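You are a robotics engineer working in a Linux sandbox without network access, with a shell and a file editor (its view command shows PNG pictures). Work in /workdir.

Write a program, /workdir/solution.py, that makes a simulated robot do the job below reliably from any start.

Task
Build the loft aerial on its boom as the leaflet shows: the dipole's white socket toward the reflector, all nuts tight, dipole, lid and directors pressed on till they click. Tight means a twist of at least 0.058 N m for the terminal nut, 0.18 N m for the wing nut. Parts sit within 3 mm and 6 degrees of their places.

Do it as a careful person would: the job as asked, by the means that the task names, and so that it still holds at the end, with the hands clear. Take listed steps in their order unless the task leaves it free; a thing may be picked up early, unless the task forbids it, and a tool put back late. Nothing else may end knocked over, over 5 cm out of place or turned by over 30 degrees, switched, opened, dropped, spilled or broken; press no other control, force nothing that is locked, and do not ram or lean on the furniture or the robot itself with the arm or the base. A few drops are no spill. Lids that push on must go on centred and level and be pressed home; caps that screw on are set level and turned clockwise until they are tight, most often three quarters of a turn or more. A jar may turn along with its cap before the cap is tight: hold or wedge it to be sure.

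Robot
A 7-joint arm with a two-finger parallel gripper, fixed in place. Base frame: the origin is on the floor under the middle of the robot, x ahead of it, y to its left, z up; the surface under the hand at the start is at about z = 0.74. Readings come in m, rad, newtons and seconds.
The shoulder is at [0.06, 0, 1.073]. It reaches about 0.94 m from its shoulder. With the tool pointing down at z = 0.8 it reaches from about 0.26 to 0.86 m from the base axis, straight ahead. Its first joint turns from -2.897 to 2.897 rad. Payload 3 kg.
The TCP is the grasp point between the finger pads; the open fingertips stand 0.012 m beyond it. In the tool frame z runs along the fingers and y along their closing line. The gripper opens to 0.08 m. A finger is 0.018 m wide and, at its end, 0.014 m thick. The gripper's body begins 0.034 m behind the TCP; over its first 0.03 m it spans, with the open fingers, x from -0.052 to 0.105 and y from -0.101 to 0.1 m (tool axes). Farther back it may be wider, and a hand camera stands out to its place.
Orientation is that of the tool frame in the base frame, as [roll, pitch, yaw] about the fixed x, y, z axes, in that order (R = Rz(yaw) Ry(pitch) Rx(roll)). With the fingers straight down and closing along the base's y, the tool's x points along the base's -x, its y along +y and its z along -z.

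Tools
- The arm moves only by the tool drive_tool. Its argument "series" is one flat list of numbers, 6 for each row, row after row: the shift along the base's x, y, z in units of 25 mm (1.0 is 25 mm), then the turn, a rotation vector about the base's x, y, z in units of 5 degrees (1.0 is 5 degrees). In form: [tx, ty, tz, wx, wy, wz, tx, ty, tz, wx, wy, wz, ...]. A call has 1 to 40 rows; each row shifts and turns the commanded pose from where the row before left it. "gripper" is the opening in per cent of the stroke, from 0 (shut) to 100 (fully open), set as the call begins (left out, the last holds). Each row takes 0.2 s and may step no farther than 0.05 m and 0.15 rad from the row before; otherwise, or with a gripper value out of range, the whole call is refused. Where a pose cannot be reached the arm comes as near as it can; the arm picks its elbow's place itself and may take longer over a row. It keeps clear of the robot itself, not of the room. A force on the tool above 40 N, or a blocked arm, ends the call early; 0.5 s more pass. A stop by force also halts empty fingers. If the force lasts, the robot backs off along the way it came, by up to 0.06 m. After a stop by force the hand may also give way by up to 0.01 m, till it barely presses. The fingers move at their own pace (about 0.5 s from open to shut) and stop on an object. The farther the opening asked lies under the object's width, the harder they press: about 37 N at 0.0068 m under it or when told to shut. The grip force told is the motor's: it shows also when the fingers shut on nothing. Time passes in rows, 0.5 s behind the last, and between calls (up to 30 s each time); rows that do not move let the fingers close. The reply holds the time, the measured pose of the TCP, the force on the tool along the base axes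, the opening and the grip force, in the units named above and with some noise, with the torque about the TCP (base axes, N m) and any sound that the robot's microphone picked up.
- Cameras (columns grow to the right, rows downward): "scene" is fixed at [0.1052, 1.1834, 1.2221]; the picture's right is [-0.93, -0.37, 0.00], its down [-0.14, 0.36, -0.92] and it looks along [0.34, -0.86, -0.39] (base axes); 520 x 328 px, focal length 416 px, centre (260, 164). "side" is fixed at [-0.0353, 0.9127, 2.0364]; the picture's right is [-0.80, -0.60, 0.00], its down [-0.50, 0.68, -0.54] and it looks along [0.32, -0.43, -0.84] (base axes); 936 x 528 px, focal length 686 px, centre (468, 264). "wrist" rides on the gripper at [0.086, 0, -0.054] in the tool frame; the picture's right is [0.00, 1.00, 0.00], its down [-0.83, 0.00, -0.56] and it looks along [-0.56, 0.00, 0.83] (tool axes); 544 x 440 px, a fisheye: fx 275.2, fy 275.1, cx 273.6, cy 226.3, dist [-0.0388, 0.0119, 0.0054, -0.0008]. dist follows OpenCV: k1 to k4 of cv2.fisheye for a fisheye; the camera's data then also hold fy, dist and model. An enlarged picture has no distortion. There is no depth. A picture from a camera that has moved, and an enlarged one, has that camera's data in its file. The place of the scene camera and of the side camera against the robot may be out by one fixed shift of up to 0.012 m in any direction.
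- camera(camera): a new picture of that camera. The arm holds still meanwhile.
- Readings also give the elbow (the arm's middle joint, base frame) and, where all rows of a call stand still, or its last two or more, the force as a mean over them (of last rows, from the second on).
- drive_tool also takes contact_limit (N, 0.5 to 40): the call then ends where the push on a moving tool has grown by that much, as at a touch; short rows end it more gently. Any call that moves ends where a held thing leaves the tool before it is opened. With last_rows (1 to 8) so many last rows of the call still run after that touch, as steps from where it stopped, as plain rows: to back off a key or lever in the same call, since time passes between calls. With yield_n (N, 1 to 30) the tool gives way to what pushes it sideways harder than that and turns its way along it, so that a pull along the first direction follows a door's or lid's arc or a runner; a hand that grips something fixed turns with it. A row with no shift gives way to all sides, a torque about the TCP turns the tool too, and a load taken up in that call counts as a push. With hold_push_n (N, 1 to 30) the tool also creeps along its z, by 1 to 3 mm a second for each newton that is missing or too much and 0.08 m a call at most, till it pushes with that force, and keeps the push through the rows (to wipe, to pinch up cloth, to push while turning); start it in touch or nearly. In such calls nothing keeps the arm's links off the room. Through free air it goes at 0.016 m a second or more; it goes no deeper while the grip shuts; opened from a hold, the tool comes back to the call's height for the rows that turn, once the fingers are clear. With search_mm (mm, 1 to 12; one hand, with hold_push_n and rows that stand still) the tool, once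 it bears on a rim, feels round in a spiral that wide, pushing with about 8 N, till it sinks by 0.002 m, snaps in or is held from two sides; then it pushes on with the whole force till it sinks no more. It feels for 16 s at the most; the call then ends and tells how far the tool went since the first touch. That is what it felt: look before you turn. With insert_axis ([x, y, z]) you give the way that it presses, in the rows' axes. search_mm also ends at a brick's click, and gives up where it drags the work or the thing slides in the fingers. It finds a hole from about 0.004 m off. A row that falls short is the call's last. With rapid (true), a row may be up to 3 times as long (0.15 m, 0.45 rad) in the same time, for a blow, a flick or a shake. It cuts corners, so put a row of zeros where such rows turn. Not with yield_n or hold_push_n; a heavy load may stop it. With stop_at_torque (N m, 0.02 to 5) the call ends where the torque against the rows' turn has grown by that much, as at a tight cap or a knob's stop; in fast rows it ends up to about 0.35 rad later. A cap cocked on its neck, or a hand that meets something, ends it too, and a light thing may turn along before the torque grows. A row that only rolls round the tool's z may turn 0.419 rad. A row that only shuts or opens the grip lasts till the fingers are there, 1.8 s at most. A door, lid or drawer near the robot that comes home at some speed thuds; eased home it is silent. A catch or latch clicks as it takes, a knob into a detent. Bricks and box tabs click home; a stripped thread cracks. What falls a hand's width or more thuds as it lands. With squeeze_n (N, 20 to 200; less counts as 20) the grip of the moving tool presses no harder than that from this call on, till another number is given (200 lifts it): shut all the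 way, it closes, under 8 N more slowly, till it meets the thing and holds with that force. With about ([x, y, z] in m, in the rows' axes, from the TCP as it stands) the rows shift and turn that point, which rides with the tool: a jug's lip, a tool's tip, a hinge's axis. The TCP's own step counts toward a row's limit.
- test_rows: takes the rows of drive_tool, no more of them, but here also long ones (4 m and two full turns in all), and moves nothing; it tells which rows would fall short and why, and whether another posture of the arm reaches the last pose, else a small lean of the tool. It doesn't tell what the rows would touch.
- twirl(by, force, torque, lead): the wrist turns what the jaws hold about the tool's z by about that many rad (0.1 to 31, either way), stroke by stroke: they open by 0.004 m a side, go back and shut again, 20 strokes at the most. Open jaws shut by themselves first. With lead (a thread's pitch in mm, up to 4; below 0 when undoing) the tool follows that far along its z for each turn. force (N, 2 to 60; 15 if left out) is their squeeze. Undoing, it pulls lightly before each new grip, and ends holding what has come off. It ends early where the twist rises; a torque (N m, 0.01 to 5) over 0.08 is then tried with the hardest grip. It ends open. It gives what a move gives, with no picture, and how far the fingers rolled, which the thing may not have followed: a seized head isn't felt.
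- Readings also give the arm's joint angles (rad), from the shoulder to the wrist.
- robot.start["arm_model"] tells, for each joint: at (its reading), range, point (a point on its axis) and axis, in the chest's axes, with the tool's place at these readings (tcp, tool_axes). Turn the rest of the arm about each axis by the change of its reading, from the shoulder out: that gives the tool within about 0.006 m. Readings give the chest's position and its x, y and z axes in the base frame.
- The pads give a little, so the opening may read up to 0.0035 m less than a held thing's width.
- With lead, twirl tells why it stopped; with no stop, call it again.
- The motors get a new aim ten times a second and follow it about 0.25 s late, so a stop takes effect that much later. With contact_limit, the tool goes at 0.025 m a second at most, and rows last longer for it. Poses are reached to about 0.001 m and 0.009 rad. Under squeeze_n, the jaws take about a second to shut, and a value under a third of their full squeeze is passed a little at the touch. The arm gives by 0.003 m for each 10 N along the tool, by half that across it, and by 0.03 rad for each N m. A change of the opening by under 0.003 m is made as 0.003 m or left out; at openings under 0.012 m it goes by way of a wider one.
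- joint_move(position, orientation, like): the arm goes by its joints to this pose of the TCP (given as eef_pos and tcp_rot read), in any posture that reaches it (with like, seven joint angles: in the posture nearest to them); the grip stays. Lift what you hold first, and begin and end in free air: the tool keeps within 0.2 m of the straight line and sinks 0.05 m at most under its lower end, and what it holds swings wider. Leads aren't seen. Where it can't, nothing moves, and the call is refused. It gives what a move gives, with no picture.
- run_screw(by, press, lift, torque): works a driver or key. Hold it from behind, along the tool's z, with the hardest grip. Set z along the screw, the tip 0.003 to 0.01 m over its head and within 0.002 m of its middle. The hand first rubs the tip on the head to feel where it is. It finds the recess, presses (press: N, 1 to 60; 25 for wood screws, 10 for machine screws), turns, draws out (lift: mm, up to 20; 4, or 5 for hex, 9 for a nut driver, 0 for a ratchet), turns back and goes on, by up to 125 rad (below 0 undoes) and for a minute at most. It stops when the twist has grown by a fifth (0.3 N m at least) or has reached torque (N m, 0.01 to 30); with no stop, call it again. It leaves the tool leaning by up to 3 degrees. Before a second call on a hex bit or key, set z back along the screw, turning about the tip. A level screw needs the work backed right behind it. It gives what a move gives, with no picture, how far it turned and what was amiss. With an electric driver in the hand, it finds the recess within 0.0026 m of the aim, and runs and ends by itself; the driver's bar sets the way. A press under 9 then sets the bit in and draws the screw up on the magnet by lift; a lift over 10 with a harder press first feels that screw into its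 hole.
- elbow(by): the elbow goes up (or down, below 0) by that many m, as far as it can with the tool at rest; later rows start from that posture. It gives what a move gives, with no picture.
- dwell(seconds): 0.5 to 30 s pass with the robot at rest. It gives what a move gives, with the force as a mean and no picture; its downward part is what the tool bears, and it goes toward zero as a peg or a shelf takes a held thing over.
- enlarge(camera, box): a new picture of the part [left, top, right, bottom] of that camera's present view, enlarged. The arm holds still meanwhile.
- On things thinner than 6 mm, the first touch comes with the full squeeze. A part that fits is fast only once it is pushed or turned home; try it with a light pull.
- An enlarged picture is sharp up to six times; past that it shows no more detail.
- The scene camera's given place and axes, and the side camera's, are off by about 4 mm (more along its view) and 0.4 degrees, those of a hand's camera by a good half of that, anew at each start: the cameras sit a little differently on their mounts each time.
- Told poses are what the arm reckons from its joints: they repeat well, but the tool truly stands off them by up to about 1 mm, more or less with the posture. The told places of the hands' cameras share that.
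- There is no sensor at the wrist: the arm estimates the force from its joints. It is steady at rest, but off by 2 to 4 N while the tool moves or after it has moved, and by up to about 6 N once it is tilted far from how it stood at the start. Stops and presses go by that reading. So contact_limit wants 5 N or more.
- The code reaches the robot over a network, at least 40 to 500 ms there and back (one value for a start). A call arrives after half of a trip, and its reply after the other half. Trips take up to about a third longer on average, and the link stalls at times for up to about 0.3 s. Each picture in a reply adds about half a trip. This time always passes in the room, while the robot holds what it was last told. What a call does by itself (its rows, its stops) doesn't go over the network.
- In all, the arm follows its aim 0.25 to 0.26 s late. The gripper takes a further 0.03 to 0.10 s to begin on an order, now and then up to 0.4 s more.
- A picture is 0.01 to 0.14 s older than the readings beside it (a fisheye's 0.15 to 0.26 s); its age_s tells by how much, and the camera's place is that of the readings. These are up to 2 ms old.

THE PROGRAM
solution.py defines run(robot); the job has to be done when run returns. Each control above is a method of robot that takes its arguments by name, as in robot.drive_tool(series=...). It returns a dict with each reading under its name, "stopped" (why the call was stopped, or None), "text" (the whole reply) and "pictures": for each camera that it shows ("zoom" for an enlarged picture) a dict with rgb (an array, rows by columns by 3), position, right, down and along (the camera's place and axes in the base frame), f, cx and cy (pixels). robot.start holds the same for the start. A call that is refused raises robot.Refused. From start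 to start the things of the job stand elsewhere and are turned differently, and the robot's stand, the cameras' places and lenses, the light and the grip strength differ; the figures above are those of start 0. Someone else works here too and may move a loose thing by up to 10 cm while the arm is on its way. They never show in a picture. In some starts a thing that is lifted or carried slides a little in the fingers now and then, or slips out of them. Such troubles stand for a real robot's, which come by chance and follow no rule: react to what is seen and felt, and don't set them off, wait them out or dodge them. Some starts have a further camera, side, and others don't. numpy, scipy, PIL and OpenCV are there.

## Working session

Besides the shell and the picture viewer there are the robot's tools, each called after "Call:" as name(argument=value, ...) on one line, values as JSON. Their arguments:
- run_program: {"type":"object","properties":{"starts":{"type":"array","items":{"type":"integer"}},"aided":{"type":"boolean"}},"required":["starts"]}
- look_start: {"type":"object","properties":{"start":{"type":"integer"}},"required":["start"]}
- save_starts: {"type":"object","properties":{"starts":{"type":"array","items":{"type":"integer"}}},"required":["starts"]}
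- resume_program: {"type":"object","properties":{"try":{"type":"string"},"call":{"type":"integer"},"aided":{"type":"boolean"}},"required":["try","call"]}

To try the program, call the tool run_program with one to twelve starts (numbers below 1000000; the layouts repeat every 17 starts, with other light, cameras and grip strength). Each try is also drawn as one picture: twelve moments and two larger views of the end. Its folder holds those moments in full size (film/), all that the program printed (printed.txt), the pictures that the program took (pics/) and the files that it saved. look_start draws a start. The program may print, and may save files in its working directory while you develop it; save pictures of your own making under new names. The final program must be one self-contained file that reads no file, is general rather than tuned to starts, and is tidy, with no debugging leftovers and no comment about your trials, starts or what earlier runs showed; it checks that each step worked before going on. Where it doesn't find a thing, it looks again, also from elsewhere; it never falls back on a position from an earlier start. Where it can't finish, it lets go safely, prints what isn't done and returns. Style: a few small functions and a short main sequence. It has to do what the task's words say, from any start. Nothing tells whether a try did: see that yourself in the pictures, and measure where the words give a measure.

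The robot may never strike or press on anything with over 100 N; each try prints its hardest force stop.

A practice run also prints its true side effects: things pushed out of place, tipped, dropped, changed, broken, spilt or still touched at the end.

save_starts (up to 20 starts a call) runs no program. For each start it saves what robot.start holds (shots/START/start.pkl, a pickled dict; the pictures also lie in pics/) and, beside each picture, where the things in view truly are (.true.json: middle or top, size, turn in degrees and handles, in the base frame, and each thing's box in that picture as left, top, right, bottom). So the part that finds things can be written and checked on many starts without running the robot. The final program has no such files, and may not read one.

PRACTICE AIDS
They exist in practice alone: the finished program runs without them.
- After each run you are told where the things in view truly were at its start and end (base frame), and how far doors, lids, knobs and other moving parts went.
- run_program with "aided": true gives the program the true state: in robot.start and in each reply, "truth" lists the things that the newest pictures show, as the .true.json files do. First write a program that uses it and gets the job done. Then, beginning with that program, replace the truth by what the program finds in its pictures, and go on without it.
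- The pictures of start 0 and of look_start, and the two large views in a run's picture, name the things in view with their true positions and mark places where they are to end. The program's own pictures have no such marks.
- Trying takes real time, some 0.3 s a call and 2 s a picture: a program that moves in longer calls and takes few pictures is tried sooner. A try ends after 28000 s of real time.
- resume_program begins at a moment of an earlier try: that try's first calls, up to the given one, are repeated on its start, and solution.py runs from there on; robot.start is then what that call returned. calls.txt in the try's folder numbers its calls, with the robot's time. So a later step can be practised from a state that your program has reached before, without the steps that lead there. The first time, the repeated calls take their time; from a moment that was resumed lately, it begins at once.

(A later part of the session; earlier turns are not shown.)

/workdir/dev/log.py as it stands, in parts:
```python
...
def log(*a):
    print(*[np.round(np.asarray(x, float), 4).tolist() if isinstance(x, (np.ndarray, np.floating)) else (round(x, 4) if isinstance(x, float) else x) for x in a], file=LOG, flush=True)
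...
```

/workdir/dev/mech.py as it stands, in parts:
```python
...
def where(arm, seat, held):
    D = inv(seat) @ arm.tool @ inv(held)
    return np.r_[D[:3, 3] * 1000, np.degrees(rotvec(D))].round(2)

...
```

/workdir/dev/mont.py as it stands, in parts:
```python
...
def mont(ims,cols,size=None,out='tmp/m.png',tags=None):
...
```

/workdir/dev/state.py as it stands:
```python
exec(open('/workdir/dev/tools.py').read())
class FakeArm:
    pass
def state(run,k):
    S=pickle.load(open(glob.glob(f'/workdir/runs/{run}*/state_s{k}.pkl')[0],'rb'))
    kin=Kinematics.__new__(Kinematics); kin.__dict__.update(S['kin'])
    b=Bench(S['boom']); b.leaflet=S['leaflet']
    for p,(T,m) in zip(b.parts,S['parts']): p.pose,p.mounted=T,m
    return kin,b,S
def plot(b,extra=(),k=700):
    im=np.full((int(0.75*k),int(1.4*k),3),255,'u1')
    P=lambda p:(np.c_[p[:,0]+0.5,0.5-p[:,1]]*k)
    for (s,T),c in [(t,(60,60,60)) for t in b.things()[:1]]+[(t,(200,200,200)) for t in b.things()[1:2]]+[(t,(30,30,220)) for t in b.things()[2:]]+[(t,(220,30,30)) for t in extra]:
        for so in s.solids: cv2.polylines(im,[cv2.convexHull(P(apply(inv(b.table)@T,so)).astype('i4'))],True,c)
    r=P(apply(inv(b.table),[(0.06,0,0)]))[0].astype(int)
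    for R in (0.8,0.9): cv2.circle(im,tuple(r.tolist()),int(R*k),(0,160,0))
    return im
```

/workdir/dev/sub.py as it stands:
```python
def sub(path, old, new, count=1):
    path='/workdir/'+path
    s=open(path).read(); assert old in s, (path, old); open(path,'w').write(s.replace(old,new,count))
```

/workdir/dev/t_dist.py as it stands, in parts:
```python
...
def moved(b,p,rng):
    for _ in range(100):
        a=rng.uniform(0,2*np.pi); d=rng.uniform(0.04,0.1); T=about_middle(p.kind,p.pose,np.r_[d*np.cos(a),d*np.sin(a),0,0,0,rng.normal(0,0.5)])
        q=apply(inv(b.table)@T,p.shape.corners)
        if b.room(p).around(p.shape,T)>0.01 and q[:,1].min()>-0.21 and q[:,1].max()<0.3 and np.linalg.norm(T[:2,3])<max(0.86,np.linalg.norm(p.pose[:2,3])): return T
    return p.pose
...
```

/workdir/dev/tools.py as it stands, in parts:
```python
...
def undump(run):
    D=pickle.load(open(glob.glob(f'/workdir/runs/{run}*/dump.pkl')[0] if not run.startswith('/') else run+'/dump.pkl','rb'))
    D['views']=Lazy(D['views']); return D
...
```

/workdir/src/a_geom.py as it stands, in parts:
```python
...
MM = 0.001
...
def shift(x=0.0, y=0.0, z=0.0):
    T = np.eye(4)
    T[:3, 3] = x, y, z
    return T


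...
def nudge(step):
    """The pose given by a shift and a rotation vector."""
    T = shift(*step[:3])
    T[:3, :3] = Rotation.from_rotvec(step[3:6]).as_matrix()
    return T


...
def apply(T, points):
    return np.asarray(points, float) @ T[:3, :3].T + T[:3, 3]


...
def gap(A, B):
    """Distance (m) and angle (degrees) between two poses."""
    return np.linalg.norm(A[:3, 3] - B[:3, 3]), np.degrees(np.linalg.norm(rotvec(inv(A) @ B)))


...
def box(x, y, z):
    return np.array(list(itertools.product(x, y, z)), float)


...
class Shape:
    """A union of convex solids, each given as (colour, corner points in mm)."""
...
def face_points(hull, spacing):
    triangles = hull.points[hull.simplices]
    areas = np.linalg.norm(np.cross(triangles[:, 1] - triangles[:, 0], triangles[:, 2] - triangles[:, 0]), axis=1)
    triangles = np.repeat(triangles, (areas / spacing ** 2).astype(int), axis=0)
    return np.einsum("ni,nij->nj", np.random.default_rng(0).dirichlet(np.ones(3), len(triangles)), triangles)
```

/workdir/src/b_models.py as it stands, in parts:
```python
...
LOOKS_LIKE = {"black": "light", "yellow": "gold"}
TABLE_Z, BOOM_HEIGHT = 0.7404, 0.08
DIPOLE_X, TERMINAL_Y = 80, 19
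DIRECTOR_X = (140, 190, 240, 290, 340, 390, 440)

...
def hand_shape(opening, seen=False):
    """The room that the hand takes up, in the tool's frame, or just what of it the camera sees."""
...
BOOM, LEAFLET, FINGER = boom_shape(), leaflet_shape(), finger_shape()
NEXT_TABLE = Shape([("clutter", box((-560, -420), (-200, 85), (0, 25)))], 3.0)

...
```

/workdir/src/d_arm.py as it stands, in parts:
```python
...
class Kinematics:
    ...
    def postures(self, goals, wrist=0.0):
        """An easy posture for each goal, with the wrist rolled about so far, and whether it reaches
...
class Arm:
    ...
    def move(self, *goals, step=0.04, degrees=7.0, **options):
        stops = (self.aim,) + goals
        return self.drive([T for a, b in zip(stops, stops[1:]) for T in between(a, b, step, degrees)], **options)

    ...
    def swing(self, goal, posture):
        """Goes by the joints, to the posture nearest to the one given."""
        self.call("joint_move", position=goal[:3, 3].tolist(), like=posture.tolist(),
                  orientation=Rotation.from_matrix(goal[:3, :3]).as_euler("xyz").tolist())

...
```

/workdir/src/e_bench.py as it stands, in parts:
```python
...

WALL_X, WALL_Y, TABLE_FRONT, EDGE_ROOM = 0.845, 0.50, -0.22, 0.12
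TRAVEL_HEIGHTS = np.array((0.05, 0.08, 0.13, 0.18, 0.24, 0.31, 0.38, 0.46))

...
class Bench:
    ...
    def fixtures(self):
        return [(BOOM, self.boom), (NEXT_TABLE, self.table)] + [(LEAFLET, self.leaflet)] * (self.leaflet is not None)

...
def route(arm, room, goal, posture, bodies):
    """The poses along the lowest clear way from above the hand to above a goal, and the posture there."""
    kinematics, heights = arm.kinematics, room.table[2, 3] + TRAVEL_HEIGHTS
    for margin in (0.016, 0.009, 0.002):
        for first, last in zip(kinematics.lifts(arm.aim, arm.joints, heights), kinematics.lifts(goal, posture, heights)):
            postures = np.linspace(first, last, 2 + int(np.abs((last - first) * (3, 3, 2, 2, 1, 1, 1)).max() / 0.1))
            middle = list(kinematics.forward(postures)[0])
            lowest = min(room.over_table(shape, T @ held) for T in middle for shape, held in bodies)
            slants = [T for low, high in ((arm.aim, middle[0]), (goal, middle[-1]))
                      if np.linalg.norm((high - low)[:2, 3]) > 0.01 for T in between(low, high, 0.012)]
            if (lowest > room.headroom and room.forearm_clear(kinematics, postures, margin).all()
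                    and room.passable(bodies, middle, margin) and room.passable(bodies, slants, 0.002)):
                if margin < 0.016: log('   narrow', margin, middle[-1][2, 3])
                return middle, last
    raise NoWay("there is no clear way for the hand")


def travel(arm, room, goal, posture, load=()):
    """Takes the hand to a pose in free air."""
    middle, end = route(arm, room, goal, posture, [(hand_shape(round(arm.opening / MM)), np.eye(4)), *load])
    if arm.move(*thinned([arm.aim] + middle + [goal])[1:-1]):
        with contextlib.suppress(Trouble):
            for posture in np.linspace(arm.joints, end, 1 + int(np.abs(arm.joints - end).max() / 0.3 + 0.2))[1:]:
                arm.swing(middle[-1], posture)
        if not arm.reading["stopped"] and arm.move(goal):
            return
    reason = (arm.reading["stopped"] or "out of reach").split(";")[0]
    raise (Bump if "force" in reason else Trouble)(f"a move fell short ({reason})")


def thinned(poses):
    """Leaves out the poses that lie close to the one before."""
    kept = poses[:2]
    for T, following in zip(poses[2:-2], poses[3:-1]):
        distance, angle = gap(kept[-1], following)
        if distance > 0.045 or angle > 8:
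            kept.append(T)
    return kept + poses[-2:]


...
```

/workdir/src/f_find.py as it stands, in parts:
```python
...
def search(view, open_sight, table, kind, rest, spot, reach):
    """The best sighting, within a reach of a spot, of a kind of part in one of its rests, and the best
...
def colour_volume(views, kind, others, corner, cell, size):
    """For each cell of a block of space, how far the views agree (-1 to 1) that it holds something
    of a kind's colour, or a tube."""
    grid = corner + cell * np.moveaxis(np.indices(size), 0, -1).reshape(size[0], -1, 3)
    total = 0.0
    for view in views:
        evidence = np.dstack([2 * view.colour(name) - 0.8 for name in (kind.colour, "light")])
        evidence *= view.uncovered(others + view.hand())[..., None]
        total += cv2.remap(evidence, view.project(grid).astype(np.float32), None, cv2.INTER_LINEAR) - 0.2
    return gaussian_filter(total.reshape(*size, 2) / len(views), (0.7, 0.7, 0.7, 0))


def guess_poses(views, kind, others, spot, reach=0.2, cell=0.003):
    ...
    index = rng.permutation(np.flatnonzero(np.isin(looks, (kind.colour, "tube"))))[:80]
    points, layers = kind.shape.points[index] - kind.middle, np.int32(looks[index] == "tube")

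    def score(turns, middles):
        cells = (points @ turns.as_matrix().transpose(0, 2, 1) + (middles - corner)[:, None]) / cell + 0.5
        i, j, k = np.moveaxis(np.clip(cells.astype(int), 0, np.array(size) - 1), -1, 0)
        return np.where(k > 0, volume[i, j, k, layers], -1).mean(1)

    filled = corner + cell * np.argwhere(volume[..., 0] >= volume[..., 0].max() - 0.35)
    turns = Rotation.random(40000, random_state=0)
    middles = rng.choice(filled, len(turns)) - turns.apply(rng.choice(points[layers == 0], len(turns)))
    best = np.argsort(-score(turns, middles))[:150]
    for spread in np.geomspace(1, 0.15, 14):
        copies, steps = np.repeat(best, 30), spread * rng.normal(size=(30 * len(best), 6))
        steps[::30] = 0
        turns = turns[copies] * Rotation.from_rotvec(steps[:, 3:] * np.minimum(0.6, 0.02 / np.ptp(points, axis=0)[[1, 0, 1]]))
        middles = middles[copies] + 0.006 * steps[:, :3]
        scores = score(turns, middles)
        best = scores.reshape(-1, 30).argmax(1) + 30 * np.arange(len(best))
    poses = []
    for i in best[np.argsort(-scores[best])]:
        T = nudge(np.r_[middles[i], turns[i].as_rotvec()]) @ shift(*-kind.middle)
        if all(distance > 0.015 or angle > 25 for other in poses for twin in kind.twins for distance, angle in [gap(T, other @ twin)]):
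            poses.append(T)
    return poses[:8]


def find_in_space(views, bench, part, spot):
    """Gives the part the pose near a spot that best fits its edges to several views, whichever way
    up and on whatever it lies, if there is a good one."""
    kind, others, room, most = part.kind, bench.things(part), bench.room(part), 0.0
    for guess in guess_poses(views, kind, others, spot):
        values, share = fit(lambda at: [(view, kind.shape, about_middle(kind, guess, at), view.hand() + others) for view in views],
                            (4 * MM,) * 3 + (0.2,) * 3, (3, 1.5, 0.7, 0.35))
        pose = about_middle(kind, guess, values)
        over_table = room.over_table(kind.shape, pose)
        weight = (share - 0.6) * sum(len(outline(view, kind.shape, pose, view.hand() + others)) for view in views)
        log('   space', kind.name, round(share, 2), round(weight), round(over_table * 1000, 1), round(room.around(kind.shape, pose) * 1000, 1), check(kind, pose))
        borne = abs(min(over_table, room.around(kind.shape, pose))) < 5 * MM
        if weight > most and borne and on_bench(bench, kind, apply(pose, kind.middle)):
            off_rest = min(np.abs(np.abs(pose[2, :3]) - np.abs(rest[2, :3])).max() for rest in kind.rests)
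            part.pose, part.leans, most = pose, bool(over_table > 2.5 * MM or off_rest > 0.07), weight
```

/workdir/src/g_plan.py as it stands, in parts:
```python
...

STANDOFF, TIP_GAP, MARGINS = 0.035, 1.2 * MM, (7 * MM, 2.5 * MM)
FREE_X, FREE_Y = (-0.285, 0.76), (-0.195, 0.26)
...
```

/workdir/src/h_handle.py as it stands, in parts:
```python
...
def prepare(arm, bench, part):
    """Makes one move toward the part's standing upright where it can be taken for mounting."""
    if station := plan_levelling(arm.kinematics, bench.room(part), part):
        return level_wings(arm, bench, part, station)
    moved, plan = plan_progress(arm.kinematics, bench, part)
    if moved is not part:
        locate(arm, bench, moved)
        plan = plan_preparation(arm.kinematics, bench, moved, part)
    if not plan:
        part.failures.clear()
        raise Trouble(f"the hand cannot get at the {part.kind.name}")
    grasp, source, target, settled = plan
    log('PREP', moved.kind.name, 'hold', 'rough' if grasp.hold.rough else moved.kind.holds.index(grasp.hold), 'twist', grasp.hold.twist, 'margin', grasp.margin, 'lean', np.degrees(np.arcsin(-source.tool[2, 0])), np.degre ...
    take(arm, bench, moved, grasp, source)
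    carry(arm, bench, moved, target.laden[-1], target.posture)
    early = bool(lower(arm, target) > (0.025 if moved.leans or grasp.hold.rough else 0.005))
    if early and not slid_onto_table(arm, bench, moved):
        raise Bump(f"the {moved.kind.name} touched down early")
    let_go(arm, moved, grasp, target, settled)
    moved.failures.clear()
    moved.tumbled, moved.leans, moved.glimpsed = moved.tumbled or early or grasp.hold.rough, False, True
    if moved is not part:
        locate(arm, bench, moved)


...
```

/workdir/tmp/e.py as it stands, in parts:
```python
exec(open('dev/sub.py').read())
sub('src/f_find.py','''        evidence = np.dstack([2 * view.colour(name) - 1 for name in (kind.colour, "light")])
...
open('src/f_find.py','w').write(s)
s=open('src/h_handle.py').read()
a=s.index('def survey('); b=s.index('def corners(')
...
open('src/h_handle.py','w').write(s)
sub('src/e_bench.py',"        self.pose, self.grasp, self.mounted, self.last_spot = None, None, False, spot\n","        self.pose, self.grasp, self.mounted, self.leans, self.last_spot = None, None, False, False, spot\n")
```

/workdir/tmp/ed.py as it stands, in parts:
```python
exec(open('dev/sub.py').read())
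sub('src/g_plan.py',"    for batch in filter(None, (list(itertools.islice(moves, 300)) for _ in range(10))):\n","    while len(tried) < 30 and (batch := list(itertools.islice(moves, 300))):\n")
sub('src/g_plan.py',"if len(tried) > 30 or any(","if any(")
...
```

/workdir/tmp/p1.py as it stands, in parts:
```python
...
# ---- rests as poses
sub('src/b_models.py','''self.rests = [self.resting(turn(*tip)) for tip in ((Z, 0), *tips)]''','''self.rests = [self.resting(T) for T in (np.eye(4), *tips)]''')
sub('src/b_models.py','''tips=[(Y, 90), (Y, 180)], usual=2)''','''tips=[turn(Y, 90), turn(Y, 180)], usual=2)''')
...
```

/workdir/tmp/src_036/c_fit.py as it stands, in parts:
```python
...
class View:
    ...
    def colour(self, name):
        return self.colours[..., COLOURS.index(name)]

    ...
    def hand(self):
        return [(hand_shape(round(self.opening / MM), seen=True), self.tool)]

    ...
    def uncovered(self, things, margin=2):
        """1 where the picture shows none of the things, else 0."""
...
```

```bash
cd /workdir && cat > tmp/g1.py <<'E'
def guess_poses(views, kind, others, spot, reach=0.2, cell=0.003):
    corner, size = np.r_[spot[:2] - reach, TABLE_Z - cell], (int(2 * reach / cell),) * 2 + (int(0.18 / cell),)
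    volume, rng = colour_volume(views, kind, others, corner, cell, size), np.random.default_rng(0)
    volume -= DOG * gaussian_filter(np.maximum(volume, 0), (4, 4, 4, 0))
    looks = np.array([{**LOOKS_LIKE, "mirror": "light"}.get(colour, colour) for colour in kind.shape.edge_colours])
    index = rng.permutation(np.flatnonzero(np.isin(looks, (kind.colour, "tube"))))[:120]
    points, layers = kind.shape.points[index] - kind.middle, np.int32(looks[index] == "tube")

    def score(turns, middles):
        cells = (np.float32(points) @ np.float32(turns.as_matrix()).transpose(0, 2, 1) + np.float32(middles - corner)[:, None]) / np.float32(cell) + np.float32(0.5)
        i, j, k = np.moveaxis(np.clip(cells.astype(np.int32), 0, np.array(size, np.int32) - 1), -1, 0)
        return np.where(k > 0, volume[i, j, k, layers], -1).mean(1)

    filled = corner + cell * np.argwhere(volume[..., 0] >= FRAC * volume[..., 0].max())
    turns = Rotation.random(N0, random_state=0)
    middles = rng.choice(filled, len(turns)) - turns.apply(rng.choice(points[layers == 0], len(turns)))
    best = np.argsort(-score(turns, middles))[:N1]
    for spread in np.geomspace(S0, 0.15, NIT):
        copies, steps = np.repeat(best, NC), spread * rng.normal(size=(NC * len(best), 6))
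        steps[::NC] = 0
        turns = turns[copies] * Rotation.from_rotvec(steps[:, 3:] * np.minimum(0.6, 0.02 / np.ptp(points, axis=0)[[1, 0, 1]]))
        middles = middles[copies] + 0.006 * steps[:, :3]
        scores = score(turns, middles)
        best = scores.reshape(-1, NC).argmax(1) + NC * np.arange(len(best))
    poses = []
    for i in best[np.argsort(-scores[best])]:
        T = nudge(np.r_[middles[i], turns[i].as_rotvec()]) @ shift(*-kind.middle)
        if all(distance > 0.015 or angle > 25 for other in poses for twin in kind.twins for distance, angle in [gap(T, other @ twin)]):
            poses.append(T)
            if len(poses) == NP: break
    return poses
DOG,FRAC,N0,N1,S0,NIT,NC,NP=1.0,0.3,60000,600,2.0,24,20,16
E
export OMP_NUM_THREADS=1; python3 dev/t_space.py "range(0,16,2)" tmp/g1.py > tmp/a.txt & python3 dev/t_space.py "range(1,16,2)" tmp/g1.py > tmp/b.txt; wait; sort -n tmp/a.txt tmp/b.txt
```

```text
0 253 dipole t 5 [0.67, 0.9, 0.59, 0.91, 0.25, 0.23, 0.3, 0.57, 0.26, 0.59, 0.82, 0.32, 0.28, 0.84, 0.23, 0.51] (array([0.052, 0.087, 0.049]), 23, True)
1 253 reflector t 6 [0.21, 0.4, 0.2, 0.2, 0.21, 0.53, 0.24, 0.44, 0.23, 0.36, 0.42, 0.32, 0.24, 0.2, 0.4, 0.36] None
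2 253 reflector t 6 [0.25, 0.2, 0.24, 0.69, 0.38, 0.25, 0.26, 0.24, 0.23, 0.39, 0.47, 0.35, 0.5, 0.21, 0.21, 0.39] (array([0.058, 0.09 , 0.05 ]), 118, True)
3 254 lid t 3 [0.51, 0.55, 0.52, 0.55, 0.47, 0.51, 0.47, 0.48, 0.41, 0.49, 0.39, 0.46, 0.5, 0.34, 1.0, 0.36] (array([-0.066,  0.079,  0.028]), 153, True)
4 254 lid t 3 [0.46, 0.51, 0.53, 0.54, 0.62, 0.51, 0.48, 0.5, 0.4, 0.54, 0.52, 0.5, 0.38, 0.42, 0.59, 0.51] None
5 254 lid t 3 [0.49, 0.5, 0.56, 0.57, 0.44, 0.44, 0.57, 0.5, 0.41, 0.48, 0.37, 0.54, 0.4, 0.99, 0.36, 0.5] (array([-0.075,  0.046,  0.033]), 147, True)
6 254 blue director t 3 [0.65, 0.74, 0.91, 0.64, 0.85, 0.7, 0.61, 0.81, 0.59, 0.5, 0.52, 0.48, 0.56, 0.54, 0.52, 0.49] (array([0.344, 0.151, 0.009]), 89, False)
7 255 dipole t 4 [0.7, 0.85, 0.76, 0.85, 0.59, 0.0, 0.63, 0.02, 0.07, 0.38, 0.58, 0.0, 0.35, 0.02, 0.06, 0.35] (array([ 0.032, -0.078,  0.052]), 156, True)
8 255 reflector t 5 [0.35, 0.25, 0.28, 0.26, 0.3, 0.25, 0.24, 0.34, 0.31, 0.29, 0.29, 0.32, 0.29, 0.26, 0.33, 0.22] None
9 255 reflector t 5 [0.33, 0.3, 0.34, 0.25, 0.25, 0.3, 0.23, 0.32, 0.33, 0.29, 0.33, 0.33, 0.31, 0.21, 0.28, 0.28] None
10 255 reflector t 5 [0.32, 0.23, 0.3, 0.24, 0.25, 0.32, 0.31, 0.29, 0.29, 0.37, 0.33, 0.23, 0.28, 0.31, 0.33, 0.29] None
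11 255 reflector t 5 [0.32, 0.28, 0.28, 0.34, 0.32, 0.25, 0.32, 0.23, 0.29, 0.29, 0.33, 0.26, 0.22, 0.33, 0.25, 0.27] None
12 256 dipole t 3 [0.0, 0.0, 0.0, 0.0, 0.0, 0.0, 0.0, 0.0, 0.0, 0.0, 0.0, 0.04, 0.02, 0.0, 0.08, 0.1] None
13 256 dipole t 4 [0.0, 0.01, 0.01, 0.0, 0.16, 0.08, 0.02, 0.15, 0.09, 0.04, 0.11, 0.03, 0.08, 0.07, 0.01, 0.03] None
14 256 dipole t 4 [0.88, 0.62, 0.81, 0.57, 0.34, 0.32, 0.53, 0.85, 0.31, 0.32, 0.29, 0.26, 0.25, 0.71, 0.45, 0.26] (array([0.098, 0.08 , 0.05 ]), 24, True)
15 256 dipole t 4 [0.9, 0.64, 0.63, 0.82, 0.52, 0.58, 0.82, 0.34, 0.33, 0.32, 0.64, 0.3, 0.37, 0.29, 0.38, 0.29] (array([0.098, 0.08 , 0.051]), 24, True)
```

```bash
cd /workdir && cat > /tmp/v.py <<'E'
exec(open('/workdir/dev/state.py').read())
ims=[]
for run,last in (('038_start255',73),('038_start256',34),('038_start253',67)):
    kin,b,S=state(run,0); V=undump(run)['views']
    for v in V[last-3:last+1]:
        e=v.colour('light')*v.uncovered(b.fixtures()+v.hand())
        im=(v.rgb*0.6).astype('u1'); im[...,0]=np.clip(im[...,0]+e*200,0,255)
        ims.append(im)
mont(ims,4,360)
E
python3 /tmp/v.py
```

```text
(no output)
```

View /workdir/tmp/m.png

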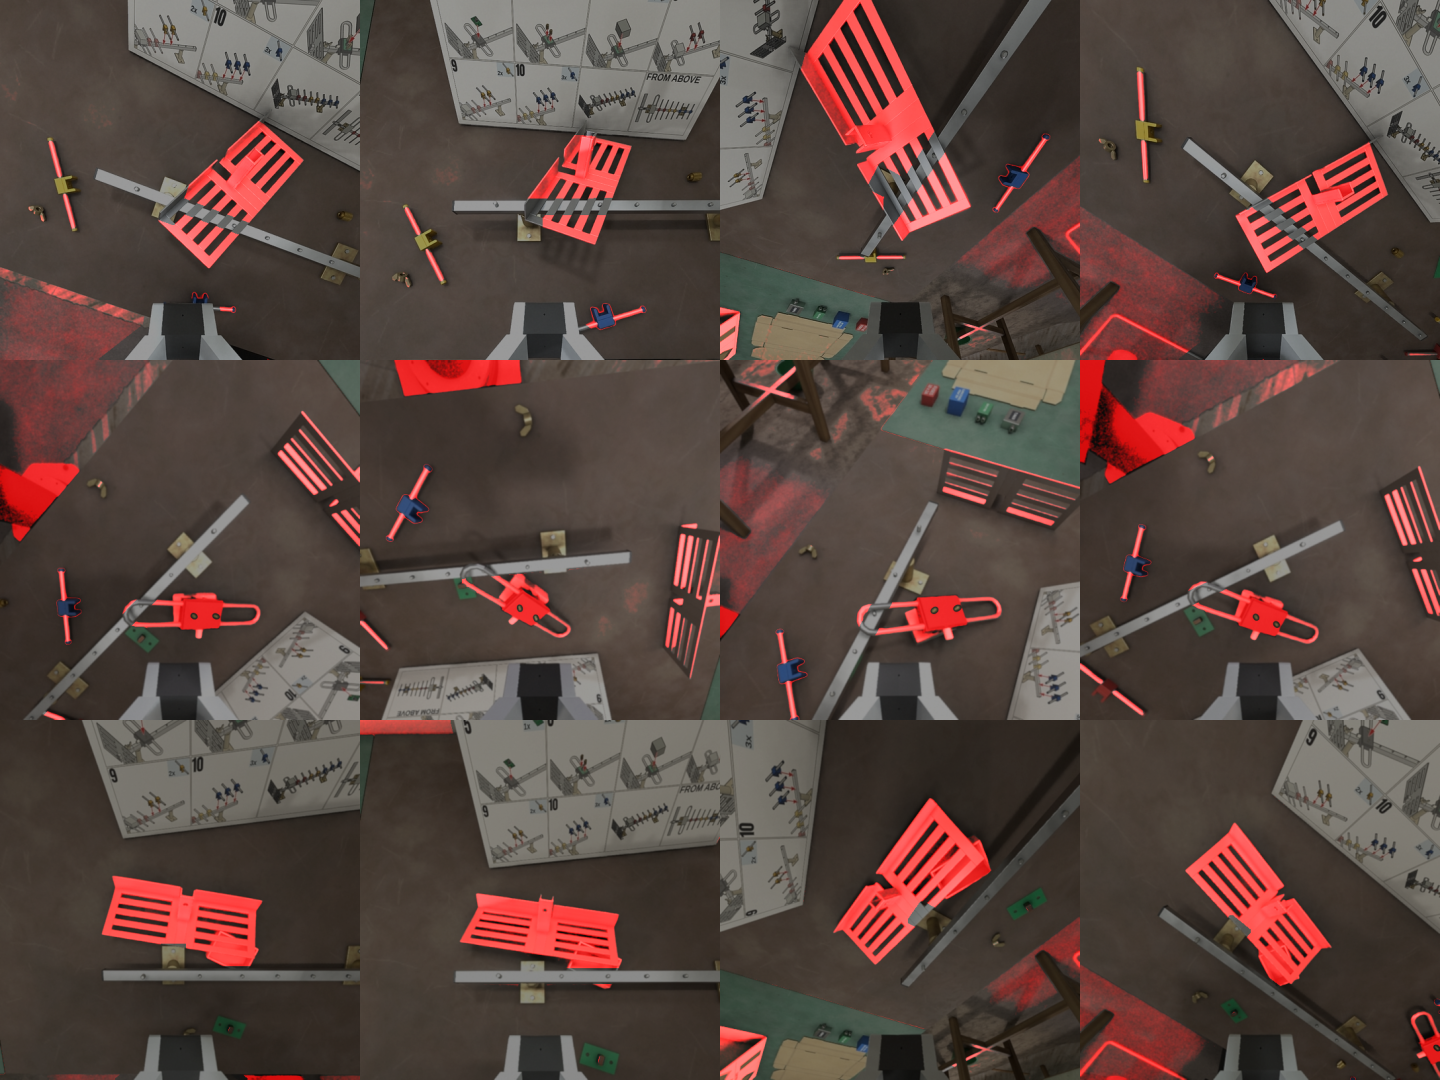

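```bash
cd /workdir && cat > tmp/g1.py <<'E'
import os
FLOOR = Shape([("floor", box((-600, 900), (-900, 1000*TABLE_FRONT), (-1, 0)))], 200.0)
def guess_poses(views, kind, others, spot, reach=0.2, cell=0.003):
    corner, size = np.r_[spot[:2] - reach, TABLE_Z - cell], (int(2 * reach / cell),) * 2 + (int(0.18 / cell),)
    table=others[1][1]
    volume, rng = colour_volume(views, kind, others+[(FLOOR,table)], corner, cell, size), np.random.default_rng(0)
    volume -= DOG * gaussian_filter(np.maximum(volume, 0), (SG, SG, SG, 0))
    looks = [{**LOOKS_LIKE, "mirror": "light"}.get(colour, colour) for colour in kind.shape.colours]
    inner = [np.c_[0.2 * solid.mean(0) + 0.8 * (p:=face_points(ConvexHull(solid), 1.5*MM)) - kind.middle, np.full(len(p), look == "tube")]
             for solid, look in zip(kind.shape.solids, looks) if look in (kind.colour, "tube")]
    chosen = rng.permutation(np.vstack(inner))[:NPT]
    points, layers = chosen[:, :3], np.int32(chosen[:, 3])

    def score(turns, middles):
        cells = (np.float32(points) @ np.float32(turns.as_matrix()).transpose(0, 2, 1) + np.float32(middles - corner)[:, None]) / np.float32(cell) + np.float32(0.5)
        i, j, k = np.moveaxis(np.clip(cells.astype(np.int32), 0, np.array(size, np.int32) - 1), -1, 0)
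        return np.where(k > 0, volume[i, j, k, layers], -1).mean(1)

    filled = corner + cell * np.argwhere(volume[..., 0] >= FRAC * volume[..., 0].max())
    turns = Rotation.random(N0, random_state=0)
    middles = rng.choice(filled, len(turns)) - turns.apply(rng.choice(points[layers == 0], len(turns)))
    best = np.argsort(-score(turns, middles))[:N1]
    for spread in np.geomspace(S0, 0.15, NIT):
        copies, steps = np.repeat(best, NC), spread * rng.normal(size=(NC * len(best), 6))
        steps[::NC] = 0
        turns = turns[copies] * Rotation.from_rotvec(steps[:, 3:] * np.minimum(0.6, 0.02 / np.ptp(points, axis=0)[[1, 0, 1]]))
        middles = middles[copies] + 0.006 * steps[:, :3]
        scores = score(turns, middles)
        best = scores.reshape(-1, NC).argmax(1) + NC * np.arange(len(best))
    poses = []
    for i in best[np.argsort(-scores[best])]:
        T = nudge(np.r_[middles[i], turns[i].as_rotvec()]) @ shift(*-kind.middle)
        if all(distance > 0.008 or angle > 15 for other in poses for twin in kind.twins for distance, angle in [gap(T, other @ twin)]):
            poses.append(T)
            if len(poses) == NP: break
    return poses
DOG,FRAC,N0,N1,S0,NIT,NC,NP,NPT,SG=0.5,0.5,60000,600,2.0,24,20,12,160,4
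exec(os.environ.get('P',''))
E
cat > tmp/sp.sh <<'E'
export OMP_NUM_THREADS=1 P="$1"; python3 dev/t_space.py "range(0,16,2)" tmp/g1.py > tmp/a.txt & python3 dev/t_space.py "range(1,16,2)" tmp/g1.py > tmp/b.txt; wait; echo "== $1"; sort -n tmp/a.txt tmp/b.txt | python3 -c "
import sys,re
out=[]
for l in sys.stdin:
    s=eval(re.search(r'\[.*?\]',l)[0]); m=max(s); out.append(f'{l.split()[0]}:{l.split()[2][:3]} {m}@{[x>m-0.03 for x in s].index(True)}'+('' if 'array' in l else '!'))
print(' '.join(out))"
E
for p in "DOG=0.5" "DOG=0" "DOG=1" ; do bash tmp/sp.sh "$p"; done
```

```text
== DOG=0.5
0:dip 0.91@0 1:ref 0.82@0 2:ref 0.82@0 3:lid 0.89@11 4:lid 0.7@11 5:lid 0.52@0! 6:blu 0.9@1 7:dip 0.85@0 8:ref 0.82@0 9:ref 0.82@0 10:ref 0.81@0 11:ref 0.82@0 12:dip 0.41@1! 13:dip 0.4@1! 14:dip 0.43@3! 15:dip 0.43@2!
== DOG=0
0:dip 0.92@0 1:ref 0.82@0 2:ref 0.82@0 3:lid 0.76@8! 4:lid 0.8@6! 5:lid 0.61@5! 6:blu 0.91@8 7:dip 0.85@0 8:ref 0.82@0 9:ref 0.82@0 10:ref 0.81@0 11:ref 0.82@0 12:dip 0.43@1! 13:dip 0.4@2! 14:dip 0.43@2! 15:dip 0.42@2!
== DOG=1
0:dip 0.92@1 1:ref 0.82@0 2:ref 0.82@0 3:lid 0.54@0! 4:lid 0.65@4 5:lid 0.59@4! 6:blu 0.89@0 7:dip 0.84@0 8:ref 0.82@0 9:ref 0.83@0 10:ref 0.81@0 11:ref 0.82@0 12:dip 0.42@1! 13:dip 0.42@3! 14:dip 0.43@2! 15:dip 0.4@0!
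```

```bash
cd /workdir && python3 - <<'E'
s=open('tmp/g1.py').read()
s=s.replace("(p:=face_points(ConvexHull(solid), 1.5*MM))","(p:=rng.choice(face_points(ConvexHull(solid), 0.7*MM), int((np.ptp(solid,axis=0).max()/MM)**PW*10)))")
s=s.replace("0.2 * solid.mean(0) + 0.8 *","SH * solid.mean(0) + (1-SH) *")
s=s.replace("exec(os.environ","PW=1;SH=0.2;WID=(3, 1.5, 0.7, 0.35);SPR=(4 * MM,) * 3 + (0.2,) * 3\nexec(os.environ")
s+='''
import inspect as _i
_src=open('/workdir/src/f_find.py').read(); _src=_src[_src.index('def find_in_space'):].replace('(4 * MM,) * 3 + (0.2,) * 3, (3, 1.5, 0.7, 0.35)','SPR, WID'); exec(_src)
'''
open('tmp/g1.py','w').write(s)
E
for p in "NP=24" "NP=24;SH=0.1;WID=(5,3,1.5,0.7,0.35);SPR=(6*MM,)*3+(0.3,)*3"  "NP=24;SH=0.05;DOG=0.8;SG=3;WID=(4,3,2,1.2,0.7,0.35);SPR=(6*MM,)*3+(0.4,)*3"; do bash tmp/sp.sh "$p"; done
```

```text
== NP=24
0:dip 0.91@1 1:ref 0.82@0 2:ref 0.82@0 3:lid 0.97@21 4:lid 0.9@17 5:lid 0.68@3! 6:blu 0.91@0 7:dip 0.85@0 8:ref 0.81@3 9:ref 0.82@2 10:ref 0.81@1 11:ref 0.82@3 12:dip 0.86@5 13:dip 0.84@18 14:dip 0.89@1 15:dip 0.91@1
== NP=24;SH=0.1;WID=(5,3,1.5,0.7,0.35);SPR=(6*MM,)*3+(0.3,)*3
0:dip 0.92@0 1:ref 0.82@0 2:ref 0.82@0 3:lid 1.0@13 4:lid 1.0@15 5:lid 0.77@15 6:blu 0.91@0 7:dip 0.85@0 8:ref 0.81@1 9:ref 0.82@1 10:ref 0.81@2 11:ref 0.82@2 12:dip 0.86@1 13:dip 0.85@3 14:dip 0.89@1 15:dip 0.9@1
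== NP=24;SH=0.05;DOG=0.8;SG=3;WID=(4,3,2,1.2,0.7,0.35);SPR=(6*MM,)*3+(0.4,)*3
0:dip 0.92@0 1:ref 0.82@0 2:ref 0.82@0 3:lid 1.0@14 4:lid 1.0@15 5:lid 0.76@17 6:blu 0.9@0 7:dip 0.85@0 8:ref 0.81@2 9:ref 0.82@1 10:ref 0.81@1 11:ref 0.82@2 12:dip 0.87@1 13:dip 0.85@2 14:dip 0.89@1 15:dip 0.91@1
```

```bash
cd /workdir && cp -r src tmp/src_038 && python3 - <<'E'
exec(open('dev/sub.py').read())
sub('src/f_find.py','''    return gaussian_filter(total.reshape(*size, 2) / len(views), (0.7, 0.7, 0.7, 0))
''','''    volume = gaussian_filter(total.reshape(*size, 2) / len(views), (0.7, 0.7, 0.7, 0))
    return volume - 0.8 * gaussian_filter(np.maximum(volume, 0), (3, 3, 3, 0))


def coloured_points(kind, rng):
    """Points about a part's middle on its solids of its own colour (layer 0) and on its tubes (layer 1)."""
    found = []
    for solid, colour in zip(kind.shape.solids, kind.shape.colours):
        look = {**LOOKS_LIKE, "mirror": "light"}.get(colour, colour)
        if look in (kind.colour, "tube"):
            points = rng.choice(face_points(ConvexHull(solid), 0.7 * MM), int(np.ptp(solid, axis=0).max() / MM * 10))
            found.append(np.c_[points - kind.middle, np.full(len(points), look == "tube")])
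    chosen = rng.permutation(np.vstack(found))[:160]
    return np.float32(chosen[:, :3]), np.int32(chosen[:, 3])
''')
sub('src/f_find.py','''    looks = np.array([{**LOOKS_LIKE, "mirror": "light"}.get(colour, colour) for colour in kind.shape.edge_colours])
    index = rng.permutation(np.flatnonzero(np.isin(looks, (kind.colour, "tube"))))[:80]
    points, layers = kind.shape.points[index] - kind.middle, np.int32(looks[index] == "tube")
''','''    points, layers = coloured_points(kind, rng)
''')
sub('src/f_find.py','''        cells = (points @ turns.as_matrix().transpose(0, 2, 1) + (middles - corner)[:, None]) / cell + 0.5
        i, j, k = np.moveaxis(np.clip(cells.astype(int), 0, np.array(size) - 1), -1, 0)
''','''        cells = (points @ np.float32(turns.as_matrix()).transpose(0, 2, 1) + np.float32(middles - corner)[:, None]) / cell
        i, j, k = np.moveaxis(np.clip(np.int32(cells + 0.5), 0, np.int32(size) - 1), -1, 0)
''')
sub('src/f_find.py','volume[..., 0] >= volume[..., 0].max() - 0.35)','volume[..., 0] >= volume[..., 0].max() - 0.5 * abs(volume[..., 0].max()))')
sub('src/f_find.py','Rotation.random(40000','Rotation.random(60000')
sub('src/f_find.py','''[:150]
    for spread in np.geomspace(1, 0.15, 14):
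        copies, steps = np.repeat(best, 30), spread * rng.normal(size=(30 * len(best), 6))
        steps[::30] = 0''','''[:600]
    for spread in np.geomspace(2, 0.15, 24):
        copies, steps = np.repeat(best, 20), spread * rng.normal(size=(20 * len(best), 6))
        steps[::20] = 0''')
sub('src/f_find.py','scores.reshape(-1, 30).argmax(1) + 30 * np','scores.reshape(-1, 20).argmax(1) + 20 * np')
sub('src/f_find.py','''        if all(distance > 0.015 or angle > 25 for other in poses for twin in kind.twins for distance, angle in [gap(T, other @ twin)]):
            poses.append(T)
    return poses[:8]''','''        gaps = (gap(T, other @ twin) for other in poses for twin in kind.twins)
        if len(poses) < 32 and all(distance > 0.008 or angle > 15 for distance, angle in gaps):
            poses.append(T)
    return poses''')
sub('src/f_find.py','guess_poses(views, kind, others, spot):\n        values','guess_poses(views, kind, others + [(FLOOR, bench.table)], spot):\n        values')
sub('src/f_find.py','(4 * MM,) * 3 + (0.2,) * 3, (3, 1.5, 0.7, 0.35))','(6 * MM,) * 3 + (0.4,) * 3, (4, 3, 2, 1.2, 0.7, 0.35))')
sub('src/f_find.py',"        log('   space', kind.name,","        if share > 0.55: log('   space', kind.name,")
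sub('src/b_models.py','''NEXT_TABLE = Shape(''','''FLOOR = Shape([("floor", box((-600, 900), (-900, 1000 * TABLE_FRONT), (-1, 0)))], 200.0)
NEXT_TABLE = Shape(''')
sub('src/b_models.py','TABLE_Z, BOOM_HEIGHT = 0.7404, 0.08\n','TABLE_Z, BOOM_HEIGHT = 0.7404, 0.08\nWALL_X, WALL_Y, TABLE_FRONT = 0.845, 0.50, -0.22\n')
sub('src/e_bench.py','WALL_X, WALL_Y, TABLE_FRONT, EDGE_ROOM = 0.845, 0.50, -0.22, 0.12\n','')
sub('src/g_plan.py','STANDOFF, TIP_GAP, MARGINS = 0.035, 1.2 * MM, (7 * MM, 2.5 * MM)','STANDOFF, TIP_GAP, EDGE_ROOM, MARGINS = 0.035, 1.2 * MM, 0.12, (7 * MM, 2.5 * MM)')
E
sed -i 's#dev/t_space.py "range(0,16,2)" tmp/g1.py#dev/t_space.py "range(0,16,2)"#; s#dev/t_space.py "range(1,16,2)" tmp/g1.py#dev/t_space.py "range(1,16,2)"#' tmp/sp.sh; bash tmp/sp.sh; cut -c1-200 tmp/a.txt
```

```text
== 
0:dip 0.91@3 1:ref 0.82@0 2:ref 0.82@0 3:lid 1.0@9 4:lid 1.0@9 5:lid 1.0@14 6:blu 0.91@0 7:dip 0.85@0 8:ref 0.81@1 9:ref 0.82@1 10:ref 0.81@1 11:ref 0.82@1 12:dip 0.87@1 13:dip 0.85@1 14:dip 0.89@1 15:dip 0.91@1
0 253 dipole t 8 [0.66, 0.6, 0.66, 0.91, 0.91, 0.66, 0.85, 0.61, 0.91, 0.6, 0.84, 0.6, 0.91, 0.91, 0.9, 0.66, 0.84, 0.66, 0.67, 0.85, 0.91, 0.91, 0.84, 0.9, 0.84, 0.85, 0.83] (array([0.052, 0.087, 0.0
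2 253 reflector t 12 [0.82, 0.69, 0.82, 0.82, 0.82, 0.69, 0.82, 0.69, 0.71, 0.74, 0.74] (array([0.058, 0.09 , 0.05 ]), 61, True)
4 254 lid t 5 [0.57, 0.55, 0.55, 0.55, 0.56, 0.56, 0.58, 0.58, 0.63, 1.0, 1.0, 0.78, 0.78, 0.62, 0.55, 0.99, 0.68, 0.68, 0.65, 0.56, 0.62] (array([-0.066,  0.08 ,  0.029]), 153, True)
6 254 blue director t 5 [0.9, 0.91, 0.79, 0.88, 0.55, 0.68, 0.68, 0.9, 0.86, 0.61, 0.87, 0.85, 0.85, 0.73, 0.57, 0.61, 0.8, 0.63, 0.78, 0.77, 0.88, 0.85, 0.6, 0.6, 0.65, 0.56] (array([0.344, 0.151, 0.
8 255 reflector t 9 [0.77, 0.81, 0.76, 0.77, 0.77, 0.63, 0.64, 0.63, 0.66] (array([0.131, 0.066, 0.086]), 80, True)
10 255 reflector t 9 [0.76, 0.81, 0.76, 0.65, 0.66, 0.65, 0.67, 0.63, 0.76, 0.76, 0.66] (array([0.131, 0.066, 0.086]), 80, True)
12 256 dipole t 7 [0.58, 0.85, 0.81, 0.58, 0.8, 0.85, 0.59, 0.84, 0.87, 0.62, 0.81, 0.55, 0.85] (array([0.098, 0.08 , 0.052]), 24, True)
14 256 dipole t 8 [0.62, 0.88, 0.81, 0.89, 0.6, 0.82, 0.82, 0.62, 0.82, 0.89, 0.89, 0.82, 0.55, 0.6, 0.83] (array([0.098, 0.08 , 0.051]), 24, True)
```

```bash
cd /workdir && python3 - <<'E'
exec(open('dev/sub.py').read())
sub('src/e_bench.py','''    """The poses along the lowest clear way from above the hand to above a goal, and the posture there."""''','''    """The poses along the lowest clear way from above the hand to above a goal, and their postures."""''')
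sub('src/e_bench.py','''                return middle, last
''','''                return middle, postures
''')
s=open('src/e_bench.py').read()
a=s.index('def travel('); b=s.index('def thinned(')
s=s[:a]+'''def by_rows(arm, poses, postures, goal):
    """Follows a route in rows, and at its end brings the elbow to where it was planned."""
    if not arm.move(*thinned([arm.aim] + poses + [goal])[1:-1]):
        return False
    with contextlib.suppress(Trouble):
        for posture in np.linspace(arm.joints, postures[-1], 1 + int(np.abs(arm.joints - postures[-1]).max() / 0.3 + 0.2))[1:]:
            arm.swing(poses[-1], posture)
    return not arm.reading["stopped"]


def by_joints(arm, poses, postures, _):
    """Follows a route posture by posture."""
    arm.move(poses[0])
    for T, posture in list(zip(poses, postures))[:0:-3][::-1]:
        if not arm.reading["stopped"]:
            arm.swing(T, posture)
    return not arm.reading["stopped"]


def travel(arm, room, goal, posture, load=()):
    """Takes the hand to a pose in free air; by the joints if the wrist has to roll over or the rows fall short."""
    bodies = [(hand_shape(round(arm.opening / MM)), np.eye(4)), *load]
    for follow in (by_rows, by_joints)[int(max(abs(posture[4]), abs(arm.joints[4])) > ROLLED_OVER):]:
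        if follow is by_joints: log('   by joints', arm.joints, posture)
        if follow(arm, *route(arm, room, goal, posture, bodies), goal) and arm.move(goal):
            return
        if arm.reading["stopped"]:
            break
    reason = (arm.reading["stopped"] or "out of reach").split(";")[0]
    raise (Bump if "force" in reason else Trouble)(f"a move fell short ({reason})")


'''+s[b:]
s=s.replace('TRAVEL_HEIGHTS = np','ROLLED_OVER = 1.9\nTRAVEL_HEIGHTS = np')
open('src/e_bench.py','w').write(s)
sub('src/f_find.py','weight = (share - 0.6) * sum','weight = (share - 0.7) * sum')
sub('src/h_handle.py','(0.025 if moved.leans or grasp.hold.rough else 0.005))','(max(0.025, moved.kind.radius) if moved.leans or grasp.hold.rough else 0.005))')
E
cat dev/t_travel.py | head -40; cat dev/t_rest.py; grep -n "route(" dev/*.py
```

```text
exec(open('/workdir/dev/t_plan.py').read().split("if __name__")[0])
import collections
WHY=collections.Counter(); BAD=[]
class Sim:
    def __init__(s,kin,start):
        s.kinematics=kin; s.joints=np.array(start['joint angles']); s.aim=told_pose(start); s.opening=0.08
        s.mount=pickle.load(open('/workdir/runs/033_start215/state_s0.pkl','rb'))['told_mount']
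    def go(s,b,room,goal,posture,tag,load=()):
        kin=s.kinematics; bodies=[(hand_shape(round(s.opening/MM)),np.eye(4)),*load]
        try:
            middle,end=route(s,room,goal,posture,bodies); WHY['ok']+=1; WHY['z%.2f'%(middle[len(middle)//2][2,3]-0.74)]+=0
        except Trouble:
            WHY['none '+tag]+=1; end=posture; why=[]
            H=room.table[2,3]+TRAVEL_HEIGHTS
            for ends in zip(kin.lifts(s.aim,s.joints,H),kin.lifts(goal,posture,H)):
                P=np.linspace(*ends,30); M=list(kin.forward(P)[0])
                cl=[min(room.around(sh,T@h) for sh,h in bodies) for T in M]
                why.append('%d/%d c%d@%d f%d'%(M[0][2,3]*100-74,M[-1][2,3]*100-74,min(cl)*1000,np.argmin(cl),(~room.forearm_clear(kin,P)).sum()))
            BAD.append((tag,apply(inv(b.table),s.aim[:3,3]).round(2),apply(inv(b.table),goal[:3,3]).round(2),s.joints.round(1),posture.round(1),why))
        q,ok=kin.solve(goal[None],[end],15); s.joints=q[0] if ok[0] else posture; s.aim=goal
        if not ok[0]: WHY['descent fails '+tag]+=1
    def look(s,b,p):
        side=(0,-0.5,1) if p.kind is WING_NUT else Z; room=b.room()
        s.go(b,room,*viewpoint(s,room,p.middle,0.17+p.kind.radius,b.table[:3,:3]@side,b.things(p)),'look')
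    def take(s,b,p,g,src):
        s.opening=g.opening; s.go(b,b.room(),src.empty[-1],src.posture,'approach'); s.opening=g.hold.width; s.aim=src.laden[-1]
def prep2(a,b,p):
    a.look(b,p); o,r=plan_progress(a.kinematics,b,p)
    if not r: WHY['noplan']+=1; return False
    g,s,d,T=r; a.take(b,o,g,s); a.go(b,b.room(o),d.laden[-1],d.posture,'carry',[(o.shape,inv(g.tool))]); a.opening=g.opening; a.aim=d.empty[-1]; o.pose=T; WHY['moves']+=1; return True
def sim2(n):
    b,kin=make(n%17); a=Sim(kin,LAY[n%17]['start'])
    if n>=17: disturb(b,np.random.default_rng(n))
    for k,p in enumerate(b.parts):
        for o in b.parts[k+1:]:
            for _ in range(2):
                if k in (0,2,7) and not stays_in_reach(kin,b,o): prep2(a,b,o); WHY['early']+=1
        for _ in range(7):
            m=next(filter(None,(plan_mount(kin,b,b.room(p),p,p.pose,mg) for mg in MARGINS)),None)
            if m or not prep2(a,b,p): break
exec(open('/workdir/dev/t_plan.py').read().split("if __name__")[0])
n=int(sys.argv[1]); rng=np.random.default_rng(n)
for k in eval(sys.argv[2]):
    for r,rest in enumerate(STEPS[k][0].rests):
        if r==0: continue
        b,kin=make(n%17); p=b.parts[k]
        for o in b.parts[:k]: o.pose=b.seat(o); o.mounted=True
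        for _ in range(500):
            T=b.table@shift(rng.uniform(-0.25,0.6),rng.uniform(-0.17,0.2))@turn(Z,rng.uniform(0,360))@rest
            if b.room(p).around(p.shape,T)>0.01 and np.linalg.norm(T[:2,3]-(0.06,0))<0.75: break
        p.pose=T; out=[f'{apply(inv(b.table),p.middle)[:2].round(2)} R={np.linalg.norm(p.middle[:2]-(0.06,0)):.2f}']; t=time.time()
        for _ in range(6):
            m=next(filter(None,(plan_mount(kin,b,b.room(p),p,p.pose,mg) for mg in MARGINS)),None)
            if m or not prep(kin,b,p,out,''): break
            out[-1]+=f'->{np.degrees(np.arccos(np.clip(p.pose[2,2],-1,1))):.0f}'
        if not m or len(sys.argv)>3: print(p.kind.name,round(np.degrees(np.arccos(rest[2,2]))),r,bool(m),round(time.time()-t),' '.join(out),flush=True)
dev/t_travel.py:11:            middle,end=route(s,room,goal,posture,bodies); WHY['ok']+=1; WHY['z%.2f'%(middle[len(middle)//2][2,3]-0.74)]+=0
```

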